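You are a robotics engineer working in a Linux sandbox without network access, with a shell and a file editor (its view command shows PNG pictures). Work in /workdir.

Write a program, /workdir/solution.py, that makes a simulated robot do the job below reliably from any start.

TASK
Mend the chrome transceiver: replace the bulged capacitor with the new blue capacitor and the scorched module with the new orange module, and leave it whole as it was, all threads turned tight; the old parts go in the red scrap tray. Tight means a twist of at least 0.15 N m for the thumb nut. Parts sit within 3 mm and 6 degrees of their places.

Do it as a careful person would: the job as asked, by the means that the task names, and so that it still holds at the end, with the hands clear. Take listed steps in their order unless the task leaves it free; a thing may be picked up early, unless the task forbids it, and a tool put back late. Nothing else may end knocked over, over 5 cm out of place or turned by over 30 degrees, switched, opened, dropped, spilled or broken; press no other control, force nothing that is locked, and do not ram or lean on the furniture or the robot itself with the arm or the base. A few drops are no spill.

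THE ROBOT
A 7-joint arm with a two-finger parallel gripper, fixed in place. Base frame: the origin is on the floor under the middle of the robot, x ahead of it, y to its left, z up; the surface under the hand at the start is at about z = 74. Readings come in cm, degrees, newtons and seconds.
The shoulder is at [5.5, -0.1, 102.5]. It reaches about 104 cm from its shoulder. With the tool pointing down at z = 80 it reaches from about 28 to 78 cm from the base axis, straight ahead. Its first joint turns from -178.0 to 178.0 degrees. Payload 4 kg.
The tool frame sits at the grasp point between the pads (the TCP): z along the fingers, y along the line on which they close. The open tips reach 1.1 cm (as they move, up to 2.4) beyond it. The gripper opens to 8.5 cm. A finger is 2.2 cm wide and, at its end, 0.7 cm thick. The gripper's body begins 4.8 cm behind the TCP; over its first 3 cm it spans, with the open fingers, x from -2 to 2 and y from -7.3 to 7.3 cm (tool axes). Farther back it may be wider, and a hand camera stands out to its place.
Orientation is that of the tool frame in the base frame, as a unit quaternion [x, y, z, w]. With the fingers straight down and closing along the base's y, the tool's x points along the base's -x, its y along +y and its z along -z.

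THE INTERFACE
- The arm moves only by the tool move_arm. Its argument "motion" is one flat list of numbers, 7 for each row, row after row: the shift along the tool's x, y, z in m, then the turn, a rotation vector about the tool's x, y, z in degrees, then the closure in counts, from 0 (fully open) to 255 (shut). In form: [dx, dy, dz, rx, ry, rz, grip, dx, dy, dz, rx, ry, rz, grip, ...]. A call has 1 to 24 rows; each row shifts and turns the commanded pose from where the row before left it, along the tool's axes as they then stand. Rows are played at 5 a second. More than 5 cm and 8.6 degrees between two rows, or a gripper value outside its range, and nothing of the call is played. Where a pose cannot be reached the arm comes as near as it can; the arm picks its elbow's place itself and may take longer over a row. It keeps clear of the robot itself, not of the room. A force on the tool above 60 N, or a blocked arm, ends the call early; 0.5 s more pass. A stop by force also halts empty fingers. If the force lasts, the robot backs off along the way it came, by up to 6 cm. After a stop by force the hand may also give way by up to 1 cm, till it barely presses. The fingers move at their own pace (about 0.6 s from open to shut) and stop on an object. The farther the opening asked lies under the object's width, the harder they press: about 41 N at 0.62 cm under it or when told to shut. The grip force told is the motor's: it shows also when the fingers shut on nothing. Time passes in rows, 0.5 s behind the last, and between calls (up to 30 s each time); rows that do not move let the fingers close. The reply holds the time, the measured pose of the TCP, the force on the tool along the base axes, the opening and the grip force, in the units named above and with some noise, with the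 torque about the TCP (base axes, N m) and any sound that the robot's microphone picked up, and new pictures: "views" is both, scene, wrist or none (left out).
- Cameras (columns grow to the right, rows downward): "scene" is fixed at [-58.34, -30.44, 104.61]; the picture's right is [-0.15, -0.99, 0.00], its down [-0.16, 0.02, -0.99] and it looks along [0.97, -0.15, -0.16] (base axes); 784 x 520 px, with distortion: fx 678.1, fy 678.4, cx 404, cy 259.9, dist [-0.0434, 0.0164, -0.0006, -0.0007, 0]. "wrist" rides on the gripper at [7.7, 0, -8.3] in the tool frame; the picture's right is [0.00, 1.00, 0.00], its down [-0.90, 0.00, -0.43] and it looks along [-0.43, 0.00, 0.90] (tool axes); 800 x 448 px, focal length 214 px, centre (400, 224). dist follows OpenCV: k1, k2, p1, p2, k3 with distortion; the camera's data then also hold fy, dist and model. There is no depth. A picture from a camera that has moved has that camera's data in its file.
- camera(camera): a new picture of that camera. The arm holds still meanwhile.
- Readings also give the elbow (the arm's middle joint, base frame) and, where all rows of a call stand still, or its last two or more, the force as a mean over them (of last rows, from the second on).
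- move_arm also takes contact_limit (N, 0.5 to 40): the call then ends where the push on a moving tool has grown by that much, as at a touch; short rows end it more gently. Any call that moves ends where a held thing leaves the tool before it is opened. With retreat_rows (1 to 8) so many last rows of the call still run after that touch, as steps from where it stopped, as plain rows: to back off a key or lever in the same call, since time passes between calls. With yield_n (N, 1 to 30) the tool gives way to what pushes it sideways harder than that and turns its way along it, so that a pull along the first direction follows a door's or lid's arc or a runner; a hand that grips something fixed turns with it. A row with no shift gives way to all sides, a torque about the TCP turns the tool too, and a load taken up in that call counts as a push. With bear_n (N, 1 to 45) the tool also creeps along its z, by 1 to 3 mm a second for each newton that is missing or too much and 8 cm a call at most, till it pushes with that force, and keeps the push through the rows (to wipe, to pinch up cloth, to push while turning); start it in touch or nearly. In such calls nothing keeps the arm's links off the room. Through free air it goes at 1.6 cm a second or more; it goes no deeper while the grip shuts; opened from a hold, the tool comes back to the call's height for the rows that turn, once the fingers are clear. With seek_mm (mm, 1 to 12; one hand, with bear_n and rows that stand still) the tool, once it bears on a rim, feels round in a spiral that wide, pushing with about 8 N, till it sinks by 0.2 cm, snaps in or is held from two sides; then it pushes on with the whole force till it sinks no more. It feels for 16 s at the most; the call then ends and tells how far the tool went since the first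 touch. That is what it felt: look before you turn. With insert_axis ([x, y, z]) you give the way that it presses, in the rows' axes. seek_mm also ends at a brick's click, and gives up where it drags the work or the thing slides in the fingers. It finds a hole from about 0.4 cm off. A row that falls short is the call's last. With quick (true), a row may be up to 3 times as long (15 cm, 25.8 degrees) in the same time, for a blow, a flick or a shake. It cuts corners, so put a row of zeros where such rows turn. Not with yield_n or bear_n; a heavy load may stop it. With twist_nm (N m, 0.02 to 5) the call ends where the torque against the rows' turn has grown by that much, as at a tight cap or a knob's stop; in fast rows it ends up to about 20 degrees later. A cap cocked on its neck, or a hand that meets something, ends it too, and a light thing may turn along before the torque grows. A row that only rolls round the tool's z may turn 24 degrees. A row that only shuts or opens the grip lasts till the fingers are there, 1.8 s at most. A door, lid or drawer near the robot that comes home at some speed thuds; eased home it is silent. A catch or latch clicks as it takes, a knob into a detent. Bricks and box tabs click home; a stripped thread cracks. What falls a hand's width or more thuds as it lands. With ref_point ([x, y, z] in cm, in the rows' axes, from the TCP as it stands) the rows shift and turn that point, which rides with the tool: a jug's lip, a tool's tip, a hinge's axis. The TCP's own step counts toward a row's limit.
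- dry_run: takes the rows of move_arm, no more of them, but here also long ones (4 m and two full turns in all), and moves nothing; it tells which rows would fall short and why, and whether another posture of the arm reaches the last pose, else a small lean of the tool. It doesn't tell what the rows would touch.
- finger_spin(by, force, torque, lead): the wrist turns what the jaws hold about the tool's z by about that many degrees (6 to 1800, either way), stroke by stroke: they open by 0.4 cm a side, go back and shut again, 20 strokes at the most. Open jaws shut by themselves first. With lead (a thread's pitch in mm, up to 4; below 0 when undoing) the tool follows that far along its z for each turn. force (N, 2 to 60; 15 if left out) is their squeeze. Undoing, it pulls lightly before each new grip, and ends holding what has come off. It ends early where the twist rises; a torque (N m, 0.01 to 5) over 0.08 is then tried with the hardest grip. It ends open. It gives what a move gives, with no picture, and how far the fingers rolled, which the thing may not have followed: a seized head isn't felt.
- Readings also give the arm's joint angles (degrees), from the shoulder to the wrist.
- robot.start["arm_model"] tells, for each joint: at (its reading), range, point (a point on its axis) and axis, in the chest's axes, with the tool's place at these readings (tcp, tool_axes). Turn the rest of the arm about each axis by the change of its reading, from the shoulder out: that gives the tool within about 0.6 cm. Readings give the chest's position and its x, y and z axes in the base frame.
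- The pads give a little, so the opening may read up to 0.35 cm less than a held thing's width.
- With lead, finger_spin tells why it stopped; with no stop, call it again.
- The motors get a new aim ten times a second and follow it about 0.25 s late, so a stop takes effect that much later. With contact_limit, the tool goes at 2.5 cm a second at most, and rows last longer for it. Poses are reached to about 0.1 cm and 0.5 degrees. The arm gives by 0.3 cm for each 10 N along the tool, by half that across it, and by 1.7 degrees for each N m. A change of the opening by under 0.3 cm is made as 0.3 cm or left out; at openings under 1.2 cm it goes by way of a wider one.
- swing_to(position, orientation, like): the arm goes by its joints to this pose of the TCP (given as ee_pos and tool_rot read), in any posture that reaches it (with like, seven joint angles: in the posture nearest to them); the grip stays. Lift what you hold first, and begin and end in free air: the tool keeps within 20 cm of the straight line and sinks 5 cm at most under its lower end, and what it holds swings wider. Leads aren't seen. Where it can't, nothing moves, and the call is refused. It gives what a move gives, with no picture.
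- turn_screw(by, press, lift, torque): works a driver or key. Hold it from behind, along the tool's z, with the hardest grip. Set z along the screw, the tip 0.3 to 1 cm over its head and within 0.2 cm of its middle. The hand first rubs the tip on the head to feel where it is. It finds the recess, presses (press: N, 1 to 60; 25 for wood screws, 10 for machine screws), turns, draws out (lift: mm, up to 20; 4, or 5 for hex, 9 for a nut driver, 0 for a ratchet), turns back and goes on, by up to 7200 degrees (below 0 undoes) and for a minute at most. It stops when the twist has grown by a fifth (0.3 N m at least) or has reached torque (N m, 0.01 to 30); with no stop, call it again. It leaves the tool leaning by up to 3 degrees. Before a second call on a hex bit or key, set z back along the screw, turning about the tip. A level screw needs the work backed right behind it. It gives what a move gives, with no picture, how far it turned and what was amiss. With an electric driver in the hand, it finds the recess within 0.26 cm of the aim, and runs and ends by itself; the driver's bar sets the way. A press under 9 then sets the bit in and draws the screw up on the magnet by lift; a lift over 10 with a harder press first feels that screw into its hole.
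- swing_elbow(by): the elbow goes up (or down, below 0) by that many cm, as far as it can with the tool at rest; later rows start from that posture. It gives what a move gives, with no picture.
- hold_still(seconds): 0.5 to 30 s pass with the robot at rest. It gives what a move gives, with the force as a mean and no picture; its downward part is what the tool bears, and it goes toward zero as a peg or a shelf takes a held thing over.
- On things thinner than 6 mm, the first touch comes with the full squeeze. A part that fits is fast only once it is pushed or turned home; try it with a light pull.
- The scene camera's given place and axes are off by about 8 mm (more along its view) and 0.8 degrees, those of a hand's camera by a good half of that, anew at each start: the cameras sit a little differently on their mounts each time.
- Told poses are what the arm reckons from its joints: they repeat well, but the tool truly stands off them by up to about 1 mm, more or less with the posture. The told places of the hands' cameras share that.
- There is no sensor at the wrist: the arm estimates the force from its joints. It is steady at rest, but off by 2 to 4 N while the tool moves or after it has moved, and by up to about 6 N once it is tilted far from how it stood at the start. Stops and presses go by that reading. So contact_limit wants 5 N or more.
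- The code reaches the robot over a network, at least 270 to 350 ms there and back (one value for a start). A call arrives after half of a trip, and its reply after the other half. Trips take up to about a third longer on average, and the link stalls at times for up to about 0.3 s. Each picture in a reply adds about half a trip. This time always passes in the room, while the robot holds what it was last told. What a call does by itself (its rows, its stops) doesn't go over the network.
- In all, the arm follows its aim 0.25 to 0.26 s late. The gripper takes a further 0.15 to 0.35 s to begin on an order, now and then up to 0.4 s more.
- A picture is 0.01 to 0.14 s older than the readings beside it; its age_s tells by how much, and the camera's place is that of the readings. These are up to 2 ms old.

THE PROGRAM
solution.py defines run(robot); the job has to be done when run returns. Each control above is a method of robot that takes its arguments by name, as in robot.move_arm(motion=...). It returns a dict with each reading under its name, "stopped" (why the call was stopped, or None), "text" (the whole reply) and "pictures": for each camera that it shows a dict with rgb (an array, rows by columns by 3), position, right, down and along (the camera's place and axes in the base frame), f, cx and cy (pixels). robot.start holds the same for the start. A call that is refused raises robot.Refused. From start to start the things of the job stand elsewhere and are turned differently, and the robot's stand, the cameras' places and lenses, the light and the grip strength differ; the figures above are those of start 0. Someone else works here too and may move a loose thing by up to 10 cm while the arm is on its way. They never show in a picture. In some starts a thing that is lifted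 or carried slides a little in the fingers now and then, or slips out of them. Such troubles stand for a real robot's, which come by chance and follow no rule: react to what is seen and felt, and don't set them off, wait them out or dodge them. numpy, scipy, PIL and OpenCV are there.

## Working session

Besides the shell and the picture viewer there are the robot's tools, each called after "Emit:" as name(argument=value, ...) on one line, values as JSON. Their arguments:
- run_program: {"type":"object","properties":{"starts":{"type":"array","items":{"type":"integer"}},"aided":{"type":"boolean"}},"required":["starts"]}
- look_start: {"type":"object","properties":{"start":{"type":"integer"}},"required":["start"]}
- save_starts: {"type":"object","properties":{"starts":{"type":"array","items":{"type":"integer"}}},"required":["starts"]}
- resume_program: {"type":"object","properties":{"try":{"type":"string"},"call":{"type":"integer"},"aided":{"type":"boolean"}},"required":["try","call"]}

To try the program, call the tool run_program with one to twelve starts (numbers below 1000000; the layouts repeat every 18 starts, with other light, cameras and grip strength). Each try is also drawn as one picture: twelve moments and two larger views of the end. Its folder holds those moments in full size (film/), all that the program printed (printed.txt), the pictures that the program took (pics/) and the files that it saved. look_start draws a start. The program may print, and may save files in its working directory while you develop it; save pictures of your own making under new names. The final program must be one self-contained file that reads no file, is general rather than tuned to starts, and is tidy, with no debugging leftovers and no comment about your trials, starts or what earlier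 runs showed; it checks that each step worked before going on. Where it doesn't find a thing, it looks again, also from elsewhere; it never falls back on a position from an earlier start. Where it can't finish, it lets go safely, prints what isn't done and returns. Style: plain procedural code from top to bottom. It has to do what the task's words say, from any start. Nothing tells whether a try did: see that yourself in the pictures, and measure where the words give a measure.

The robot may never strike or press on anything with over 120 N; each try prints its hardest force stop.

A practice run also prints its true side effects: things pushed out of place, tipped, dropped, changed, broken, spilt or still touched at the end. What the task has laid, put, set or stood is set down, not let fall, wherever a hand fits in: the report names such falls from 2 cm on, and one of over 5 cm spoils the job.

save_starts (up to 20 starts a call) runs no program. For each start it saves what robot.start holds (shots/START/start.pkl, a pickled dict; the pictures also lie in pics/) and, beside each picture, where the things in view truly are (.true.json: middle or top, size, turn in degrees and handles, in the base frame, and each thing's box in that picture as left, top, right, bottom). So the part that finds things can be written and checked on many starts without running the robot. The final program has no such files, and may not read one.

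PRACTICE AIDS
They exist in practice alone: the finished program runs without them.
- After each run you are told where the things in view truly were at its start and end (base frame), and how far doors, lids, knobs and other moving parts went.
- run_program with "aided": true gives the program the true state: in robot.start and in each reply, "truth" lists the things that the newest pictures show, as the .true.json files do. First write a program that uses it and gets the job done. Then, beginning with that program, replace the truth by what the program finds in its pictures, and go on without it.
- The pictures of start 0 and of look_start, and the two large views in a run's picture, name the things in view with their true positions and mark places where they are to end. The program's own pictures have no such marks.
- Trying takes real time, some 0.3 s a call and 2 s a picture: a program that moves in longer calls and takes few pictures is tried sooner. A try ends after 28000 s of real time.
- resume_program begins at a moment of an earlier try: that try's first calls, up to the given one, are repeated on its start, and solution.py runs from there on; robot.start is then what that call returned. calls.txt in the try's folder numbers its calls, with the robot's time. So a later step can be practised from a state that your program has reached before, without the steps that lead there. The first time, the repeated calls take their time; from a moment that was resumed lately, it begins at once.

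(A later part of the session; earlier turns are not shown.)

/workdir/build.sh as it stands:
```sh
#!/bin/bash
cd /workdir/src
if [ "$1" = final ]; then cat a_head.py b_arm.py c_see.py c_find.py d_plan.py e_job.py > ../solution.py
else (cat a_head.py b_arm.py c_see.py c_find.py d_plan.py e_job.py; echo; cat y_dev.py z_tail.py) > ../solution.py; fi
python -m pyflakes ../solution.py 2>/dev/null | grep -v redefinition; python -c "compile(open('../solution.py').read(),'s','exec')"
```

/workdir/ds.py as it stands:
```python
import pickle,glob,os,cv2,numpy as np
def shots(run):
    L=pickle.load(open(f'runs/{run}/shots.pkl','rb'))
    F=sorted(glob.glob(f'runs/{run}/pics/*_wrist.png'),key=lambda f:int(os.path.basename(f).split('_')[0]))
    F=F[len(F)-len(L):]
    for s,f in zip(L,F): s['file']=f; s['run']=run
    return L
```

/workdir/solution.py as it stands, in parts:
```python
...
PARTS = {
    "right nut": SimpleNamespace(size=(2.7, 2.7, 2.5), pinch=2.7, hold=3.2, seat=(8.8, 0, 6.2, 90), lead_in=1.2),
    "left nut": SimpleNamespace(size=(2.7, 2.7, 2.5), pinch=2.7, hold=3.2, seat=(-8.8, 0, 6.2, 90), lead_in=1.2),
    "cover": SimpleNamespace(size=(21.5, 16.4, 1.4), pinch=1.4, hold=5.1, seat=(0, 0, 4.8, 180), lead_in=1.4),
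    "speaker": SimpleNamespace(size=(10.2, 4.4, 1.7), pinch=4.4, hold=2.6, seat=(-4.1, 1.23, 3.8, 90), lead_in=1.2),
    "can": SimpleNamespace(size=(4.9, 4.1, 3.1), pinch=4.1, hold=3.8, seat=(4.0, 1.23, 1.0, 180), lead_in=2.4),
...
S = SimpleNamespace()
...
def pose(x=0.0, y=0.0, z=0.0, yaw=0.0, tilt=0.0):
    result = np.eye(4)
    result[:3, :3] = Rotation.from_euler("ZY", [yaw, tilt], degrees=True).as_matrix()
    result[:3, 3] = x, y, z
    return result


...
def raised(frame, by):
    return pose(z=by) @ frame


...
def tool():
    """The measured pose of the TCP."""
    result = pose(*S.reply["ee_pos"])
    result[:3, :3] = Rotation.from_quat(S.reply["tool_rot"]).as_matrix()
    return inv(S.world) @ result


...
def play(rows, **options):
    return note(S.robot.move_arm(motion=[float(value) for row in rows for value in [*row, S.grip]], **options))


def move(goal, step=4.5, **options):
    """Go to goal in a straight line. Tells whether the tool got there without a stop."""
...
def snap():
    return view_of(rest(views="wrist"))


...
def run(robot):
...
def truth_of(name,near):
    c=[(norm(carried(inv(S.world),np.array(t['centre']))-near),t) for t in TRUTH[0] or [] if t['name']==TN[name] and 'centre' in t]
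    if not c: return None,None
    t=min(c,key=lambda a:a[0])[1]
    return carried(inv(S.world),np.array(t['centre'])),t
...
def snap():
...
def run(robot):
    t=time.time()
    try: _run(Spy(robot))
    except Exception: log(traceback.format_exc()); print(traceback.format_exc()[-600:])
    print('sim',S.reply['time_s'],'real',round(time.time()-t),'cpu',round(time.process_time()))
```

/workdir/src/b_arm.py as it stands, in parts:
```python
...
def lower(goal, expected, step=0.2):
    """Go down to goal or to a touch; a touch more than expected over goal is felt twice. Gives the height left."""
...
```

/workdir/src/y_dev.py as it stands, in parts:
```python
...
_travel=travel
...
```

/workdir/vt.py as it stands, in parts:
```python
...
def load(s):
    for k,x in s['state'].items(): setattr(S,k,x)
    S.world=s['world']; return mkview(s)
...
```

```bash
cd /workdir; cat > exp.py <<'E'
# exp.py run call body.py : dev build + restored state + body
import sys,pickle,subprocess,numpy as np,base64,zlib
from ds import *
r,call,body=sys.argv[1],int(sys.argv[2]),sys.argv[3]
s=[s for s in shots(r) if s['call']==call][0]
st=dict(s['state']); st['bare']=np.load(f'runs/{r}/bare.npy')
subprocess.run(['./build.sh'])
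open('solution.py','a').write(f'''

import base64,zlib
STATE=pickle.loads(zlib.decompress(base64.b64decode({base64.b64encode(zlib.compress(pickle.dumps(st)))!r})))
{open(body).read()}
def _run(robot):
    for k,x in STATE.items(): setattr(S,k,x)
    S.robot,S.reply=robot,robot.start; S.lifted=id(S.grasp)
    body()
''')
E
cat > b1.py <<'E'
def true_seat(name):
    snap(); c,t=truth_of('chassis',np.zeros(3))
    return inv(S.world)@pose(*t['centre'][:2],74,t['yaw'])@pose(0,0.66)@pose(*PARTS[name].seat)
def report(tag,name,seat):
    snap(); c,t=truth_of(name,seat[:3,3]); k,_=truth_of('chassis',np.zeros(3))
    print(tag,np.round(c-seat[:3,3]-(0,0,PARTS[name].size[2]/2),2),'tilt',t['tilt'],'ch',np.round(k[:2],1) if k is not None else '')
def body():
    name='new capacitor'
    seat=true_seat(name)
    for dx,dy in ((-0.25,0),(0,0.25),(0.25,0),(0,-0.25),(0,0),(0.3,0.3)):
        snap(); c,t=truth_of(name,seat[:3,3]); off=tool()[:3,3]-c
        goal=S.aim.copy(); goal[:3,3]=seat[:3,3]+(dx,dy,1.2)+off
        move(raised(goal,1.3))
        report('pre',name,seat)
        t0=S.reply['time_s']; r=play([[0]*6]*3,bear_n=30,seek_mm=4); S.aim=tool()
        txt=[l for l in r['text'].split('\n') if any(k in l for k in('heard','went','stopp'))]
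        report('  seek %.0fs %s F%s'%(r['time_s']-t0,txt,np.round(r['contact_force'])),name,seat)
        up=goal.copy(); up[:2,3]=tool()[:2,3]
        move(raised(up,2),step=0.5); move(raised(goal,6))
E
python exp.py 017_start9 227 b1.py
```

```text
(no output)
```

Emit:
resume_program(try="017_start9", call=227, aided=true)

```text
start 9: the program ran to its end; ended at 997 s after 43 calls; force stops 0; side effects: rp capacitor is still touched; picture: runs/018_start9/film.png
truly, at the start (base frame, cm): chrome cover middle [46.5, -46.5, 81.0], turned -135.0 degrees; blue capacitor middle [26.3, -62.3, 74.9], turned -169.0 degrees; orange module middle [33.8, -37.5, 75.2], turned 141.0 degrees; thumb nut middle [52.7, -40.3, 81.4], turned -135.0 degrees; thumb nut middle [40.3, -52.8, 81.4], turned -135.0 degrees; red scrap tray top [36.8, -63.3, 74.4], turned 55.0 degrees; transceiver chassis middle [46.1, -46.1, 77.7], turned -135.0 degrees; red scrap tray middle [36.8, -63.3, 75.1], turned 55.0 degrees
truly, at the end (base frame, cm): loudspeaker middle [51.8, -22.2, 74.8], turned -47.0 degrees; chrome cover middle [65.6, -28.3, 76.2], turned -137.0 degrees; blue capacitor middle [50.1, -45.2, 83.2], turned -44.0 degrees; orange module middle [33.8, -37.5, 75.2], turned 141.0 degrees; screening can middle [59.7, -14.6, 75.5], turned -137.0 degrees; thumb nut middle [43.5, -28.1, 75.2], turned -167.0 degrees; thumb nut middle [38.5, -32.9, 75.2], turned -8.0 degrees; bulged capacitor middle [37.5, -62.0, 75.7], turned 175.0 degrees; scorched module middle [45.2, -50.6, 76.2], turned -129.0 degrees; red scrap tray top [36.8, -63.3, 74.4], turned 55.0 degrees; transceiver chassis middle [46.3, -46.3, 77.7], turned -129.0 degrees; transceiver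 leaflet middle [72.6, -54.9, 87.3], turned -131.0 degrees; red scrap tray middle [36.8, -63.3, 75.1], turned 55.0 degrees; short bubble sheet middle [17.5, -72.0, 74.2], its own corners [[14.0, -58.6, 74.2], [4.1, -68.4, 74.2], [21.1, -85.4, 74.2], [31.0, -75.5, 74.2]], 100% lying open
pre [-0.29  0.08  1.4 ] tilt 1 ch [ 0.6 -0.2]
  seek 6s ['the tool went since the first touch: [-0.29, -0.13, -0.51]', 'heard: snap', 'stopped in row 3: it sank and bears again, or is held from two sides; the commanded pose is now the measured one'] F[ 0. -2.  1.] [0.07 0.02 0.  ] tilt 1 ch [ 0.6 -0.2]
pre [-0.08  0.3   1.2 ] tilt 5 ch [0.6 0.2]
  seek 4s ['the tool went since the first touch: [0.19, 0.18, -1.05]', 'stopped in row 3: it sank and bears again, or is held from two sides; the commanded pose is now the measured one'] F[-0. -2. -9.] [-0.3   0.36  0.  ] tilt 0 ch [0.2 0.2]
pre [-0.    0.09  1.3 ] tilt 6 ch [0.7 0.2]
  seek 3s ['the tool went since the first touch: [0.29, 0.24, -1.29]', 'stopped in row 3: it sank and bears again, or is held from two sides; the commanded pose is now the measured one'] F[  0.  -3. -10.] [-0.29  0.22  0.  ] tilt 0 ch [0.3 0.2]
pre [-0.14 -0.2   1.3 ] tilt 5 ch [0.6 0. ]
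  seek 4s ['the tool went since the first touch: [0.27, 0.23, -1.21]', 'stopped in row 3: it sank and bears again, or is held from two sides; the commanded pose is now the measured one'] F[-2. -2. -9.] [-0.35 -0.13  0.  ] tilt 0 ch [ 0.2 -0. ]
pre [-0.15  0.23  1.1 ] tilt 5 ch [0.6 0.4]
  seek 18s ['the tool went since the first touch: [0.08, 0.44, 0.26]', 'heard: pop'] F[-13.  -4.   2.] [-0.28 -0.06  0.3 ] tilt 12 ch [0.5 0.1]
pre [-0.8  0.7  1.1] tilt 21 ch [0.5 0.1]
  seek 9s ['the tool went since the first touch: [1.54, 1.26, -2.23]', 'stopped in row 3: it sank and bears again, or is held from two sides; the commanded pose is now the measured one'] F[-2. -2.  1.] [-2.37  0.93 -0.3 ] tilt 90 ch [0.5 0.1]
sim 997.1 real 178 cpu 2
```

```bash
cd /workdir; cat > b0.py <<'E'
def true_seat(name):
    snap(); c,t=truth_of('chassis',np.zeros(3))
    if c is None:
        c,t=truth_of('cover',np.zeros(3)); return inv(S.world)@pose(*t['centre'][:2],74,t['yaw'])@pose(*PARTS[name].seat)
    return inv(S.world)@pose(*t['centre'][:2],74,t['yaw'])@pose(0,0.66)@pose(*PARTS[name].seat)
def report(name,seat):
    snap(); c,t=truth_of(name,seat[:3,3]); k,_=truth_of('cover' if 'cover' in S.seated else 'chassis',np.zeros(3))
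    return '%s t%d ch%s'%(np.round(c-seat[:3,3]-(0,0,PARTS[name].size[2]/2),2),t['tilt'],np.round(k[:2],1) if k is not None else '')
def brief(r):
    return ' '.join(l.replace('the tool went since the first touch','went').replace('; the commanded pose is now the measured one','')[:60] for l in r['text'].split('\n') if any(k in l for k in('heard','went','stopp')))
E
(cat b0.py; cat <<'E'
def body():
    name='right nut'
    for dx,dy in ((0,0),(0.1,0),(0,0.15),(-0.2,0),(0,-0.2),(0.2,0.2),(-0.25,0.15),(0.3,-0.1),(0,0.35),(-0.1,-0.1)):
        seat=true_seat(name)
        c,t=truth_of(name,seat[:3,3]); off=tool()[:3,3]-c
        goal=S.aim.copy(); goal[:3,3]=seat[:3,3]+(dx,dy,1.25)+off
        move(raised(goal,1.6))
        a=report(name,seat)
        t0=S.reply['time_s']; r=play([[0]*6]*3,bear_n=10,seek_mm=4); S.aim=tool()
        print(a,'%.0fs'%(r['time_s']-t0),brief(r),report(name,seat))
        up=goal.copy(); up[:2,3]=tool()[:2,3]
        move(raised(up,2),step=0.5); move(raised(goal,5))
E
) > b1.py; python exp.py 017_start2 396 b1.py
```

```text
(no output)
```

Emit:
resume_program(try="017_start2", call=396, aided=true)

```text
start 2: the program ran to its end; ended at 1476 s after 70 calls; force stops 0; side effects: rp nut1 is still touched; picture: runs/019_start2/film.png
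truly, at the start (base frame, cm): chrome cover middle [43.0, -50.1, 81.0], turned -135.0 degrees; blue capacitor middle [25.1, -61.0, 74.9], turned -43.0 degrees; orange module middle [27.8, -45.1, 75.2], turned 149.0 degrees; thumb nut middle [49.2, -43.9, 81.4], turned -135.0 degrees; thumb nut middle [36.8, -56.3, 81.4], turned -135.0 degrees; red scrap tray top [31.0, -68.5, 74.4], turned -135.0 degrees; transceiver chassis middle [42.5, -49.6, 77.7], turned -135.0 degrees; red scrap tray middle [31.0, -68.5, 75.1], turned -135.0 degrees
truly, at the end (base frame, cm): chrome cover middle [42.1, -49.4, 81.0], turned -142.0 degrees; thumb nut middle [31.9, -39.7, 75.2], turned 75.0 degrees; thumb nut middle [35.4, -54.6, 85.9], turned -30.0 degrees; bulged capacitor middle [31.9, -67.5, 75.7], turned 135.0 degrees; scorched module middle [29.2, -70.5, 75.6], turned 75.0 degrees; red scrap tray top [31.0, -68.5, 74.4], turned -135.0 degrees; transceiver chassis middle [41.7, -48.8, 77.7], turned -142.0 degrees; red scrap tray middle [31.0, -68.5, 75.1], turned -135.0 degrees; short bubble sheet middle [14.0, -75.5, 74.2], its own corners [[10.5, -62.1, 74.2], [0.6, -72.0, 74.2], [17.5, -89.0, 74.2], [27.4, -79.1, 74.2]], 100% lying open; transceiver leaflet middle [67.9, -65.1, 87.3], turned -138.0 degrees
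[ 0.04 -0.02  1.65] t1 ch[-0.6  0.2] 18s went: [-0.11, 0.1, -0.05] [-0.03 -0.09  0.55] t0 ch[-0.5  0.1]
[-1.03  0.2   0.95] t0 ch[-0.6  0.1] 18s went: [0.23, -0.34, -0.01] [-0.82  0.7   0.05] t1 ch[-0.7  0.1]
[ 0.03 -0.01  1.15] t1 ch[-0.7  0.1] 18s went: [-0.26, 0.19, -0.04] [ 0.1  -0.36  0.55] t0 ch[-0.5 -0. ]
[-0.13 -0.68  1.15] t2 ch[-0.4 -0.5] 8s went: [-0.24, 0.42, -1.15] stopped in row 3: it sank and bears again, or is held from t [-0.27 -1.11  0.05] t2 ch[-0.4 -0.5]
[-0.06 -0.19  1.65] t3 ch[-0.4 -0.5] 18s went: [-0.02, 0.03, -0.04] [ 0.01 -0.12  0.55] t0 ch[-0.4 -0.5]
[-0.48  0.25  1.15] t0 ch[-0.5 -0.6] 7s went: [0.56, -0.09, -1.19] stopped in row 3: it sank and bears again, or is held from t [-0.76  0.68  0.05] t0 ch[-0.5 -0.6]
[-0.27  0.18  1.55] t1 ch[-0.5 -0.6] 5s went: [-0.43, -0.01, -0.59] stopped in row 3: it sank and bears again, or is held from t [ 0.01 -0.1   0.55] t0 ch[-0.5 -0.7]
[ 0.3  -0.1   1.65] t0 ch[-0.5 -0.7] 6s went: [0.21, 0.18, -0.59] stopped in row 3: it sank and bears again, or is held from t [ 0.01 -0.1   0.55] t0 ch[-0.5 -0.7]
[0.02 0.33 1.75] t0 ch[-0.5 -0.7] 6s went: [-0.28, 0.27, -0.59] stopped in row 3: it sank and bears again, or is held from t [ 0.09 -0.02  0.55] t0 ch[-0.5 -0.7]
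[-0.05 -0.16  1.65] t0 ch[-0.5 -0.7] 18s went: [-0.16, 0.12, -0.04] [ 0.02 -0.23  0.55] t0 ch[-0.4 -0.9]
sim 1475.8 real 492 cpu 3
```

```bash
cd /workdir; cat >> b0.py <<'E'
def profile(name,offs,top):
    seat=true_seat(name); c,t=truth_of(name,seat[:3,3]); off=tool()[:3,3]-c
    home=S.aim.copy(); home[:3,3]=seat[:3,3]+(0,0,PARTS[name].size[2]/2)+off; out=[]
    for d in offs:
        g=pose(*d)@home; move(raised(g,top)); lower(raised(g,-0.3),9)
        out.append('%.2f,%.2f:%.2f'%tuple((tool()-home)[:3,3])); move(raised(g,top))
    print(*out); return home,seat
OFFS=[(x,0) for x in (-0.5,-0.35,-0.25,-0.15,0,0.15,0.25,0.35,0.5)]+[(0,y) for y in (-0.4,-0.25,-0.15,0.15,0.25,0.4)]
def push(name,home,seat,d,top,**o):
    g=pose(*d)@home; move(raised(g,top)); lower(raised(g,-0.3),9); a=report(name,seat)
    t0=S.reply['time_s']; r=play([[0]*6]*10,**o); S.aim=tool()
    print(o,a,'%.0fs'%(r['time_s']-t0),brief(r),np.round(S.world[:3,:3].T@r['contact_force']),report(name,seat)); return 'snap' in r['text']
E
(cat b0.py; cat <<'E'
def body():
    name='new capacitor'
    home,seat=profile(name,OFFS,1.1)
    for d in ((0.3,0.2),(-0.27,0),(0,0)):
        if push(name,home,seat,d,1.1,bear_n=32): break
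E
) > b1.py; python exp.py 017_start9 227 b1.py
```

```text
(no output)
```

Emit:
resume_program(try="017_start9", call=227, aided=true)

```text
start 9: the program ran to its end; ended at 997 s after 61 calls; force stops 0; side effects: rp capacitor is still touched; picture: runs/020_start9/film.png
truly, at the start (base frame, cm): chrome cover middle [46.5, -46.5, 81.0], turned -135.0 degrees; blue capacitor middle [26.3, -62.3, 74.9], turned -169.0 degrees; orange module middle [33.8, -37.5, 75.2], turned 141.0 degrees; thumb nut middle [52.7, -40.3, 81.4], turned -135.0 degrees; thumb nut middle [40.3, -52.8, 81.4], turned -135.0 degrees; red scrap tray top [36.8, -63.3, 74.4], turned 55.0 degrees; transceiver chassis middle [46.1, -46.1, 77.7], turned -135.0 degrees; red scrap tray middle [36.8, -63.3, 75.1], turned 55.0 degrees
truly, at the end (base frame, cm): loudspeaker middle [51.8, -22.2, 74.8], turned -47.0 degrees; chrome cover middle [65.6, -28.3, 76.2], turned -137.0 degrees; blue capacitor middle [50.4, -45.0, 76.7], turned -16.0 degrees; orange module middle [33.8, -37.5, 75.2], turned 141.0 degrees; screening can middle [59.7, -14.6, 75.5], turned -137.0 degrees; thumb nut middle [43.5, -28.1, 75.2], turned -167.0 degrees; thumb nut middle [38.5, -32.9, 75.2], turned -8.0 degrees; bulged capacitor middle [37.5, -62.0, 75.7], turned 175.0 degrees; scorched module middle [44.5, -50.2, 76.2], turned -135.0 degrees; red scrap tray top [36.8, -63.3, 74.4], turned 55.0 degrees; transceiver chassis middle [46.0, -46.1, 77.7], turned -135.0 degrees; red scrap tray middle [36.8, -63.3, 75.1], turned 55.0 degrees; transceiver leaflet middle [72.6, -54.9, 87.3], turned -131.0 degrees; short bubble sheet middle [17.5, -72.0, 74.2], its own corners [[14.0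, -58.6, 74.2], [4.1, -68.4, 74.2], [21.1, -85.4, 74.2], [31.0, -75.5, 74.2]], 100% lying open
-0.53,0.07:0.69 -0.29,0.02:0.42 -0.30,-0.01:0.44 -0.10,0.00:0.36 0.02,0.01:0.26 0.13,0.03:0.32 0.18,-0.02:0.29 0.32,0.03:0.40 0.49,0.04:0.43 0.02,-0.40:0.41 0.05,-0.13:0.05 0.03,-0.05:0.03 0.03,0.23:0.43 -0.01,0.25:0.43 -0.02,0.38:0.66
{'bear_n': 32} [0.27 0.24 0.5 ] t0 ch[ 0.6 -0.2] 3s  [  3. -13.  31.] [0.27 0.38 0.5 ] t1 ch[ 0.6 -0.2]
{'bear_n': 32} [0.2  0.31 0.5 ] t1 ch[ 0.6 -0.2] 3s  [  2. -14.  30.] [0.2  0.45 0.5 ] t1 ch[ 0.6 -0.2]
{'bear_n': 32} [0.2  0.31 0.5 ] t1 ch[ 0.6 -0.2] 3s  [  3. -12.  31.] [0.2  0.45 0.5 ] t1 ch[ 0.6 -0.2]
sim 996.3 real 157 cpu 1
```

```bash
cd /workdir; cat >> b0.py <<'E'
def seeks(name,offs,top,mm):
    seat=true_seat(name); hover=S.aim.copy()
    for d in offs:
        seat=true_seat(name); c,t=truth_of(name,seat[:3,3]); off=tool()[:3,3]-c
        home=hover.copy(); home[:3,3]=seat[:3,3]+(0,0,PARTS[name].size[2]/2)+off
        g=pose(*d)@home; move(raised(g,top)); lower(raised(g,-0.3),9); a='%.2f,%.2f:%.2f'%tuple((tool()-home)[:3,3])
        t0=S.reply['time_s']; r=play([[0]*6]*3,bear_n=9,seek_mm=mm); S.aim=tool()
        print(a,'%.0fs'%(r['time_s']-t0),'%.2f,%.2f:%.2f'%tuple((tool()-home)[:3,3]),'snap' in r['text'],'sank' in r['text'],report(name,seat))
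        if 'snap' in r['text']: return
        move(raised(S.aim,2),step=0.3); move(raised(S.aim,6)); _travel(hover)
SO=[(0.25,0),(0,0.2),(-0.2,-0.2),(0.1,0.05),(0,-0.3),(-0.25,0.1),(0.2,0.2),(0,-0.05),(0.15,-0.25),(-0.1,0)]
E
(cat b0.py; cat <<'E'
def body():
    seeks('new capacitor',SO,1.1,3)
E
) > b1.py; python exp.py 017_start9 227 b1.py
```

```text
(no output)
```

Emit:
resume_program(try="017_start9", call=227, aided=true)

```text
start 9: the program ran to its end; ended at 936 s after 15 calls; force stops 0; side effects: rp capacitor is still touched; picture: runs/021_start9/film.png
truly, at the start (base frame, cm): chrome cover middle [46.5, -46.5, 81.0], turned -135.0 degrees; blue capacitor middle [26.3, -62.3, 74.9], turned -169.0 degrees; orange module middle [33.8, -37.5, 75.2], turned 141.0 degrees; thumb nut middle [52.7, -40.3, 81.4], turned -135.0 degrees; thumb nut middle [40.3, -52.8, 81.4], turned -135.0 degrees; red scrap tray top [36.8, -63.3, 74.4], turned 55.0 degrees; transceiver chassis middle [46.1, -46.1, 77.7], turned -135.0 degrees; red scrap tray middle [36.8, -63.3, 75.1], turned 55.0 degrees
truly, at the end (base frame, cm): loudspeaker middle [51.8, -22.2, 74.8], turned -47.0 degrees; chrome cover middle [65.6, -28.3, 76.2], turned -137.0 degrees; blue capacitor middle [50.2, -44.6, 76.2], turned -18.0 degrees; orange module middle [33.8, -37.5, 75.2], turned 141.0 degrees; screening can middle [59.7, -14.6, 75.5], turned -137.0 degrees; thumb nut middle [43.5, -28.1, 75.2], turned -167.0 degrees; thumb nut middle [38.5, -32.9, 75.2], turned -8.0 degrees; bulged capacitor middle [37.5, -62.0, 75.7], turned 175.0 degrees; scorched module middle [44.5, -50.2, 76.2], turned -135.0 degrees; red scrap tray top [36.8, -63.3, 74.4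], turned 55.0 degrees; transceiver chassis middle [46.0, -46.1, 77.7], turned -135.0 degrees; red scrap tray middle [36.8, -63.3, 75.1], turned 55.0 degrees; transceiver leaflet middle [72.6, -54.9, 87.3], turned -131.0 degrees; short bubble sheet middle [17.5, -72.0, 74.2], its own corners [[14.0, -58.6, 74.2], [4.1, -68.4, 74.2], [21.1, -85.4, 74.2], [31.0, -75.5, 74.2]], 100% lying open
0.21,0.01:0.35 9s 0.06,-0.19:0.07 False True [ 0.07 -0.12  0.1 ] t1 ch[ 0.6 -0.2]
0.02,0.19:0.45 4s 0.05,-0.01:-0.01 True True [0.07 0.02 0.  ] t0 ch[ 0.6 -0.2]
sim 935.8 real 68 cpu 1
```

```bash
cd /workdir; (cat b0.py; cat <<'E'
def body():
    name='new module'
    home,seat=profile(name,[(x,0) for x in (-0.5,-0.35,-0.25,0.25,0.35,0.5)]+[(0,y) for y in (-0.45,-0.3,0.2,0.3,0.45)],1.4)
    move(raised(S.aim,8))
    seeks(name,SO,1.4,3)
E
) > b1.py; python exp.py 017_start1 270 b1.py
```

```text
(no output)
```

Emit:
resume_program(try="017_start1", call=270, aided=true)

```text
start 1: the program ran to its end; ended at 1073 s after 50 calls; force stops 0; side effects: rp module is still touched; picture: runs/022_start1/film.png
truly, at the start (base frame, cm): chrome cover middle [43.0, -35.9, 81.0], turned -135.0 degrees; blue capacitor middle [31.4, -25.6, 74.9], turned -136.0 degrees; orange module middle [13.5, -47.5, 75.2], turned 123.0 degrees; thumb nut middle [49.2, -29.7, 81.4], turned -135.0 degrees; thumb nut middle [36.8, -42.1, 81.4], turned -135.0 degrees; red scrap tray top [30.6, -49.9, 74.4], turned -148.0 degrees; red scrap tray middle [30.6, -49.9, 75.1], turned -148.0 degrees; short bubble sheet middle [14.0, -61.4, 74.2], its own corners [[10.5, -47.9, 74.2], [0.6, -57.8, 74.2], [17.5, -74.8, 74.2], [27.4, -64.9, 74.2]], 100% lying open
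truly, at the end (base frame, cm): loudspeaker middle [45.0, -13.4, 74.8], turned -45.0 degrees; chrome cover middle [61.9, -17.6, 76.2], turned -135.0 degrees; blue capacitor middle [46.7, -33.9, 76.2], turned -28.0 degrees; orange module middle [41.0, -39.5, 76.2], turned -135.0 degrees; screening can middle [36.3, -21.7, 75.5], turned -135.0 degrees; thumb nut middle [30.7, -25.9, 75.2], turned -105.0 degrees; thumb nut middle [24.3, -33.8, 75.2], turned -106.0 degrees; bulged capacitor middle [29.5, -50.7, 75.7], turned 123.0 degrees; scorched module middle [32.7, -48.4, 75.6], turned -148.0 degrees; red scrap tray top [30.6, -49.9, 74.4], turned -148.0 degrees; transceiver chassis middle [42.5, -35.4, 77.7], turned -135.0 degrees; red scrap tray middle [30.6, -49.9, 75.1], turned -148.0 degrees; transceiver leaflet middle [63.0, -49.5, 87.3], turned -139.0 degrees; short bubble sheet middle [14.0, -61.4, 74.2], its own corners [[10.5, -47.9, 74.2], [0.6, -57.8, 74.2], [17.5, -74.8, 74.2], [27.4, -64.9, 74.2]], 100% lying open
-0.49,0.01:0.38 -0.36,0.04:0.36 -0.22,0.03:0.36 0.26,0.05:0.38 0.35,0.04:0.40 0.48,-0.03:0.39 -0.00,-0.45:0.40 -0.02,-0.38:0.42 0.00,0.22:0.40 -0.02,0.31:0.38 -0.00,0.44:0.59
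0.24,0.03:0.47 8s 0.05,-0.14:0.40 False True [-0.04 -0.05  0.4 ] t2 ch[ 0.5 -1. ]
0.02,0.25:0.48 8s -0.02,-0.26:0.08 True True [-0.11 -0.12  0.  ] t3 ch[ 0.4 -1. ]
sim 1073.0 real 72 cpu 2
```

```bash
cd /workdir && ls && cat build.sh && wc -l src/*.py && cat src/a_head.py src/b_arm.py
```

```text
b0.py
b1.py
build.sh
dev.py
ds.py
ev.py
exp.py
ins.py
lg.sh
lib.py
log.txt
mont.py
pics
plantest.py
runs
seg.sh
shots
solution.py
src
start0
t1.py
t2.py
t3.py
t4.py
t5.py
t6.py
v
vt.py
#!/bin/bash
cd /workdir/src
if [ "$1" = final ]; then cat a_head.py b_arm.py c_see.py c_find.py d_plan.py e_job.py > ../solution.py
else (cat a_head.py b_arm.py c_see.py c_find.py d_plan.py e_job.py; echo; cat y_dev.py z_tail.py) > ../solution.py; fi
python -m pyflakes ../solution.py 2>/dev/null | grep -v redefinition; python -c "compile(open('../solution.py').read(),'s','exec')"
  112 src/a_head.py
  116 src/b_arm.py
  193 src/c_find.py
  239 src/c_see.py
   75 src/c_stub.py
  138 src/d_plan.py
  283 src/e_job.py
   51 src/y_dev.py
   32 src/z_tail.py
 1239 total
"""Mend the chrome transceiver: open it, change the capacitor and the module, and close it again.

Lengths are in cm and angles in degrees. Poses are 4 x 4 matrices in the work frame, which is laid
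on the transceiver once it is found: x to the right, y away from the robot, z up from the floor.
A thing's own frame sits in the middle of its foot, and the fingers close along its y.
"""
from itertools import chain
from types import SimpleNamespace

import cv2
import numpy as np
from numpy.linalg import inv, norm
from scipy.spatial.transform import Rotation

BENCH = 74.0
CRUISE = 89.0
UPPER_ARM, FOREARM, WRIST_TO_TCP = 42.1, 31.4, 30.95
FULL_OPENING = 8.51

CHASSIS = (21.5, 16.4, 6.2)
OPEN_CHASSIS = (21.0, 16.0, 6.0)
KNOBS = 1.4
TRAY = (12.0, 8.5, 2.2)
TRAY_FLOOR = 0.4
BLOCK = (10.0, 5.1, 1.3)
BENCH_TINT = np.array([0.77, 1.0, 1.2])
MAP_CORNER, MAP_CELL, MAP_SHAPE = np.array([-44.0, -28.0]), 0.5, (88, 176)
SURVEY_SPOTS = ((22, -2), (0, -6), (-22, -2))
LOOKOUT = ((-37, -27), (42, 6))
BEHIND = 13.0

# size: length, width, height; pinch: width between the pads; hold: height of the TCP over the foot;
# seat: x, y, height of the foot and turn in the chassis; lead_in: how far over the seat a miss ends.
PARTS = {
    "right nut": SimpleNamespace(size=(2.7, 2.7, 2.5), pinch=2.7, hold=3.2, seat=(8.8, 0, 6.2, 90), lead_in=1.2),
    "left nut": SimpleNamespace(size=(2.7, 2.7, 2.5), pinch=2.7, hold=3.2, seat=(-8.8, 0, 6.2, 90), lead_in=1.2),
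    "cover": SimpleNamespace(size=(21.5, 16.4, 1.4), pinch=1.4, hold=5.1, seat=(0, 0, 4.8, 180), lead_in=1.4),
    "speaker": SimpleNamespace(size=(10.2, 4.4, 1.7), pinch=4.4, hold=2.6, seat=(-4.1, 1.23, 3.8, 90), lead_in=1.2),
    "can": SimpleNamespace(size=(4.9, 4.1, 3.1), pinch=4.1, hold=3.8, seat=(4.0, 1.23, 1.0, 180), lead_in=2.4),
    "old capacitor": SimpleNamespace(size=(1.8, 1.8, 2.7), pinch=1.8, hold=3.8, seat=(-4.1, 1.23, 1.0, 180), lead_in=0.6),
    "new capacitor": SimpleNamespace(size=(1.8, 1.8, 2.4), pinch=1.8, hold=3.7, seat=(-4.1, 1.23, 1.0, 180), lead_in=0.6),
    "old module": SimpleNamespace(size=(3.0, 2.0, 2.4), pinch=2.0, hold=3.5, seat=(4.0, 1.23, 1.0, 180), lead_in=0.8),
    "new module": SimpleNamespace(size=(3.0, 2.0, 2.4), pinch=2.0, hold=3.5, seat=(4.0, 1.23, 1.0, 180), lead_in=0.8),
}
NUTS = ("right nut", "left nut")
HANDLE = (7.5, 1.4, 4.4)

S = SimpleNamespace()


class Mishap(Exception):
    """A step went wrong in a way that a fresh attempt may mend."""


class Stuck(Exception):
    """The job cannot be carried on."""


# ---------------------------------------------------------------- geometry

def pose(x=0.0, y=0.0, z=0.0, yaw=0.0, tilt=0.0):
    result = np.eye(4)
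    result[:3, :3] = Rotation.from_euler("ZY", [yaw, tilt], degrees=True).as_matrix()
    result[:3, 3] = x, y, z
    return result


def hand_pose(x, y, z, yaw, tilt=0.0):
    """The tool pointing down, its camera on the side that yaw names; tilt swings the fingers that way."""
    return pose(x, y, z, yaw) @ np.diag([1.0, -1.0, -1.0, 1.0]) @ pose(tilt=tilt)


def raised(frame, by):
    return pose(z=by) @ frame


def at_height(frame, z):
    return raised(frame, z - frame[2, 3])


def yaw_of(frame):
    return np.degrees(np.arctan2(-frame[0, 1], frame[1, 1]))


def lean_of(frame):
    return np.degrees(np.arccos(np.clip(abs(frame[2, 2]), 0, 1)))


def turn_between(first, second):
    return Rotation.from_matrix(first[:3, :3].T @ second[:3, :3]).as_rotvec(degrees=True)


def gap_between(first, second):
    return norm(first[:2, 3] - second[:2, 3])


def carried(frame, points):
    return points @ frame[:3, :3].T + frame[:3, 3]


def wrapped(angle):
    return (angle + 180) % 360 - 180


def is_round(name):
    return PARTS[name].size[0] == PARTS[name].size[1]


def seat_of(name):
    return S.chassis @ pose(*PARTS[name].seat)


# ---------------------------------------------------------------- the arm

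def posture(goal):
    """Joint angles that reach goal with the elbow up, or None where that comes close to a limit."""
    goal = S.world @ goal
    wrist = goal[:3, 3] - WRIST_TO_TCP * goal[:3, 2] - S.shoulder
    span = norm(wrist)
    if not 29 < span < 71.3:
        return None
    heading = np.degrees(np.arctan2(wrist[1], wrist[0]))
    elbow = np.arccos((span ** 2 - UPPER_ARM ** 2 - FOREARM ** 2) / (2 * UPPER_ARM * FOREARM))
    lift = np.arccos(wrist[2] / span) - np.arctan2(FOREARM * np.sin(elbow), UPPER_ARM + FOREARM * np.cos(elbow))
    lift, elbow = np.degrees([lift, elbow])
    rest = inv(pose(yaw=heading, tilt=lift + elbow)) @ goal @ pose(yaw=180)
    roll, bend, spin = Rotation.from_matrix(rest[:3, :3]).as_euler("ZYZ", degrees=True)
    if abs(roll) > 110 or not 12 < bend < 110 or abs(spin) > 150:
        return None
    return [heading, lift, 0.0, elbow, -roll, bend, -spin]


def tool():
    """The measured pose of the TCP."""
    result = pose(*S.reply["ee_pos"])
    result[:3, :3] = Rotation.from_quat(S.reply["tool_rot"]).as_matrix()
    return inv(S.world) @ result


def note(reply):
    """Keep a reply, and notice a part that has left the fingers."""
    S.reply = reply
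    if S.held and reply["width"] < S.held_width - 0.6:
        name, S.held = S.held, None
        S.place[name] = at_height(tool() @ S.grasp, BENCH)
        S.aim = tool()
        raise Mishap(f"the {name} slipped out of the fingers")
    return reply


def play(rows, **options):
    return note(S.robot.move_arm(motion=[float(value) for row in rows for value in [*row, S.grip]], **options))


def move(goal, step=4.5, **options):
    """Go to goal in a straight line. Tells whether the tool got there without a stop."""
    start = S.aim
    turn, shift = turn_between(start, goal), goal[:3, 3] - start[:3, 3]
    count = int(max(1, np.ceil(norm(shift) / step), np.ceil(norm(turn) / 8)))
    rows = []
    for index in range(count):
        axes = start[:3, :3] @ Rotation.from_rotvec(turn * index / count, degrees=True).as_matrix()
        rows.append([*(axes.T @ shift / count / 100), *(turn / count)])
    for first in range(0, count, 24):
        reply = play(rows[first:first + 24], **options)
        if "out of reach" in reply["text"]:
            S.aim = tool()
            raise Mishap("a place was out of reach")
        if reply["stopped"]:
            done = (tool()[:3, 3] - start[:3, 3]) @ shift / max(shift @ shift, 1e-9)
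            S.aim = pose(*(shift * (done - 1))) @ goal
            if not options:
                S.aim = tool()
                raise Mishap("the arm met something on its way")
            return False
    S.aim = goal
    return True


def rest(**options):
    return play([[0] * 6] * 2, **options)


def rise(height=CRUISE):
    if S.aim[2, 3] < height - 0.01:
        move(at_height(S.aim, height))


def travel(goal):
    """Go up, and across to goal, which has to be in free air."""
    joints = posture(goal)
    if joints is None:
        raise Mishap("a place was out of reach")
    rise(min(CRUISE, goal[2, 3]))
    target = S.world @ goal
    note(S.robot.swing_to(position=target[:3, 3].tolist(), like=[float(angle) for angle in joints],
                          orientation=Rotation.from_matrix(target[:3, :3]).as_quat().tolist()))
    S.aim = goal
    if S.reply["stopped"] or norm(tool()[:3, 3] - goal[:3, 3]) > 1:
        S.aim = tool()
        raise Mishap("the arm met something on its way")


def lower(goal, expected, step=0.2):
    """Go down to goal or to a touch; a touch more than expected over goal is felt twice. Gives the height left."""
    before = None
    for _ in range(5):
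        if move(goal, step=step, contact_limit=6):
            return 0.0
        left = tool()[2, 3] - goal[2, 3]
        if left <= expected or (before is not None and abs(left - before) < 0.15):
            break
        before = left
        move(raised(S.aim, 0.5))
    return left


def open_to(width):
    S.held = None
    S.grip = int(round(np.clip(254 * (1 - width / FULL_OPENING), 0, 255)))
    play([[0] * 6])


def shut():
    S.grip = 255
    return play([[0] * 6])["width"]
```

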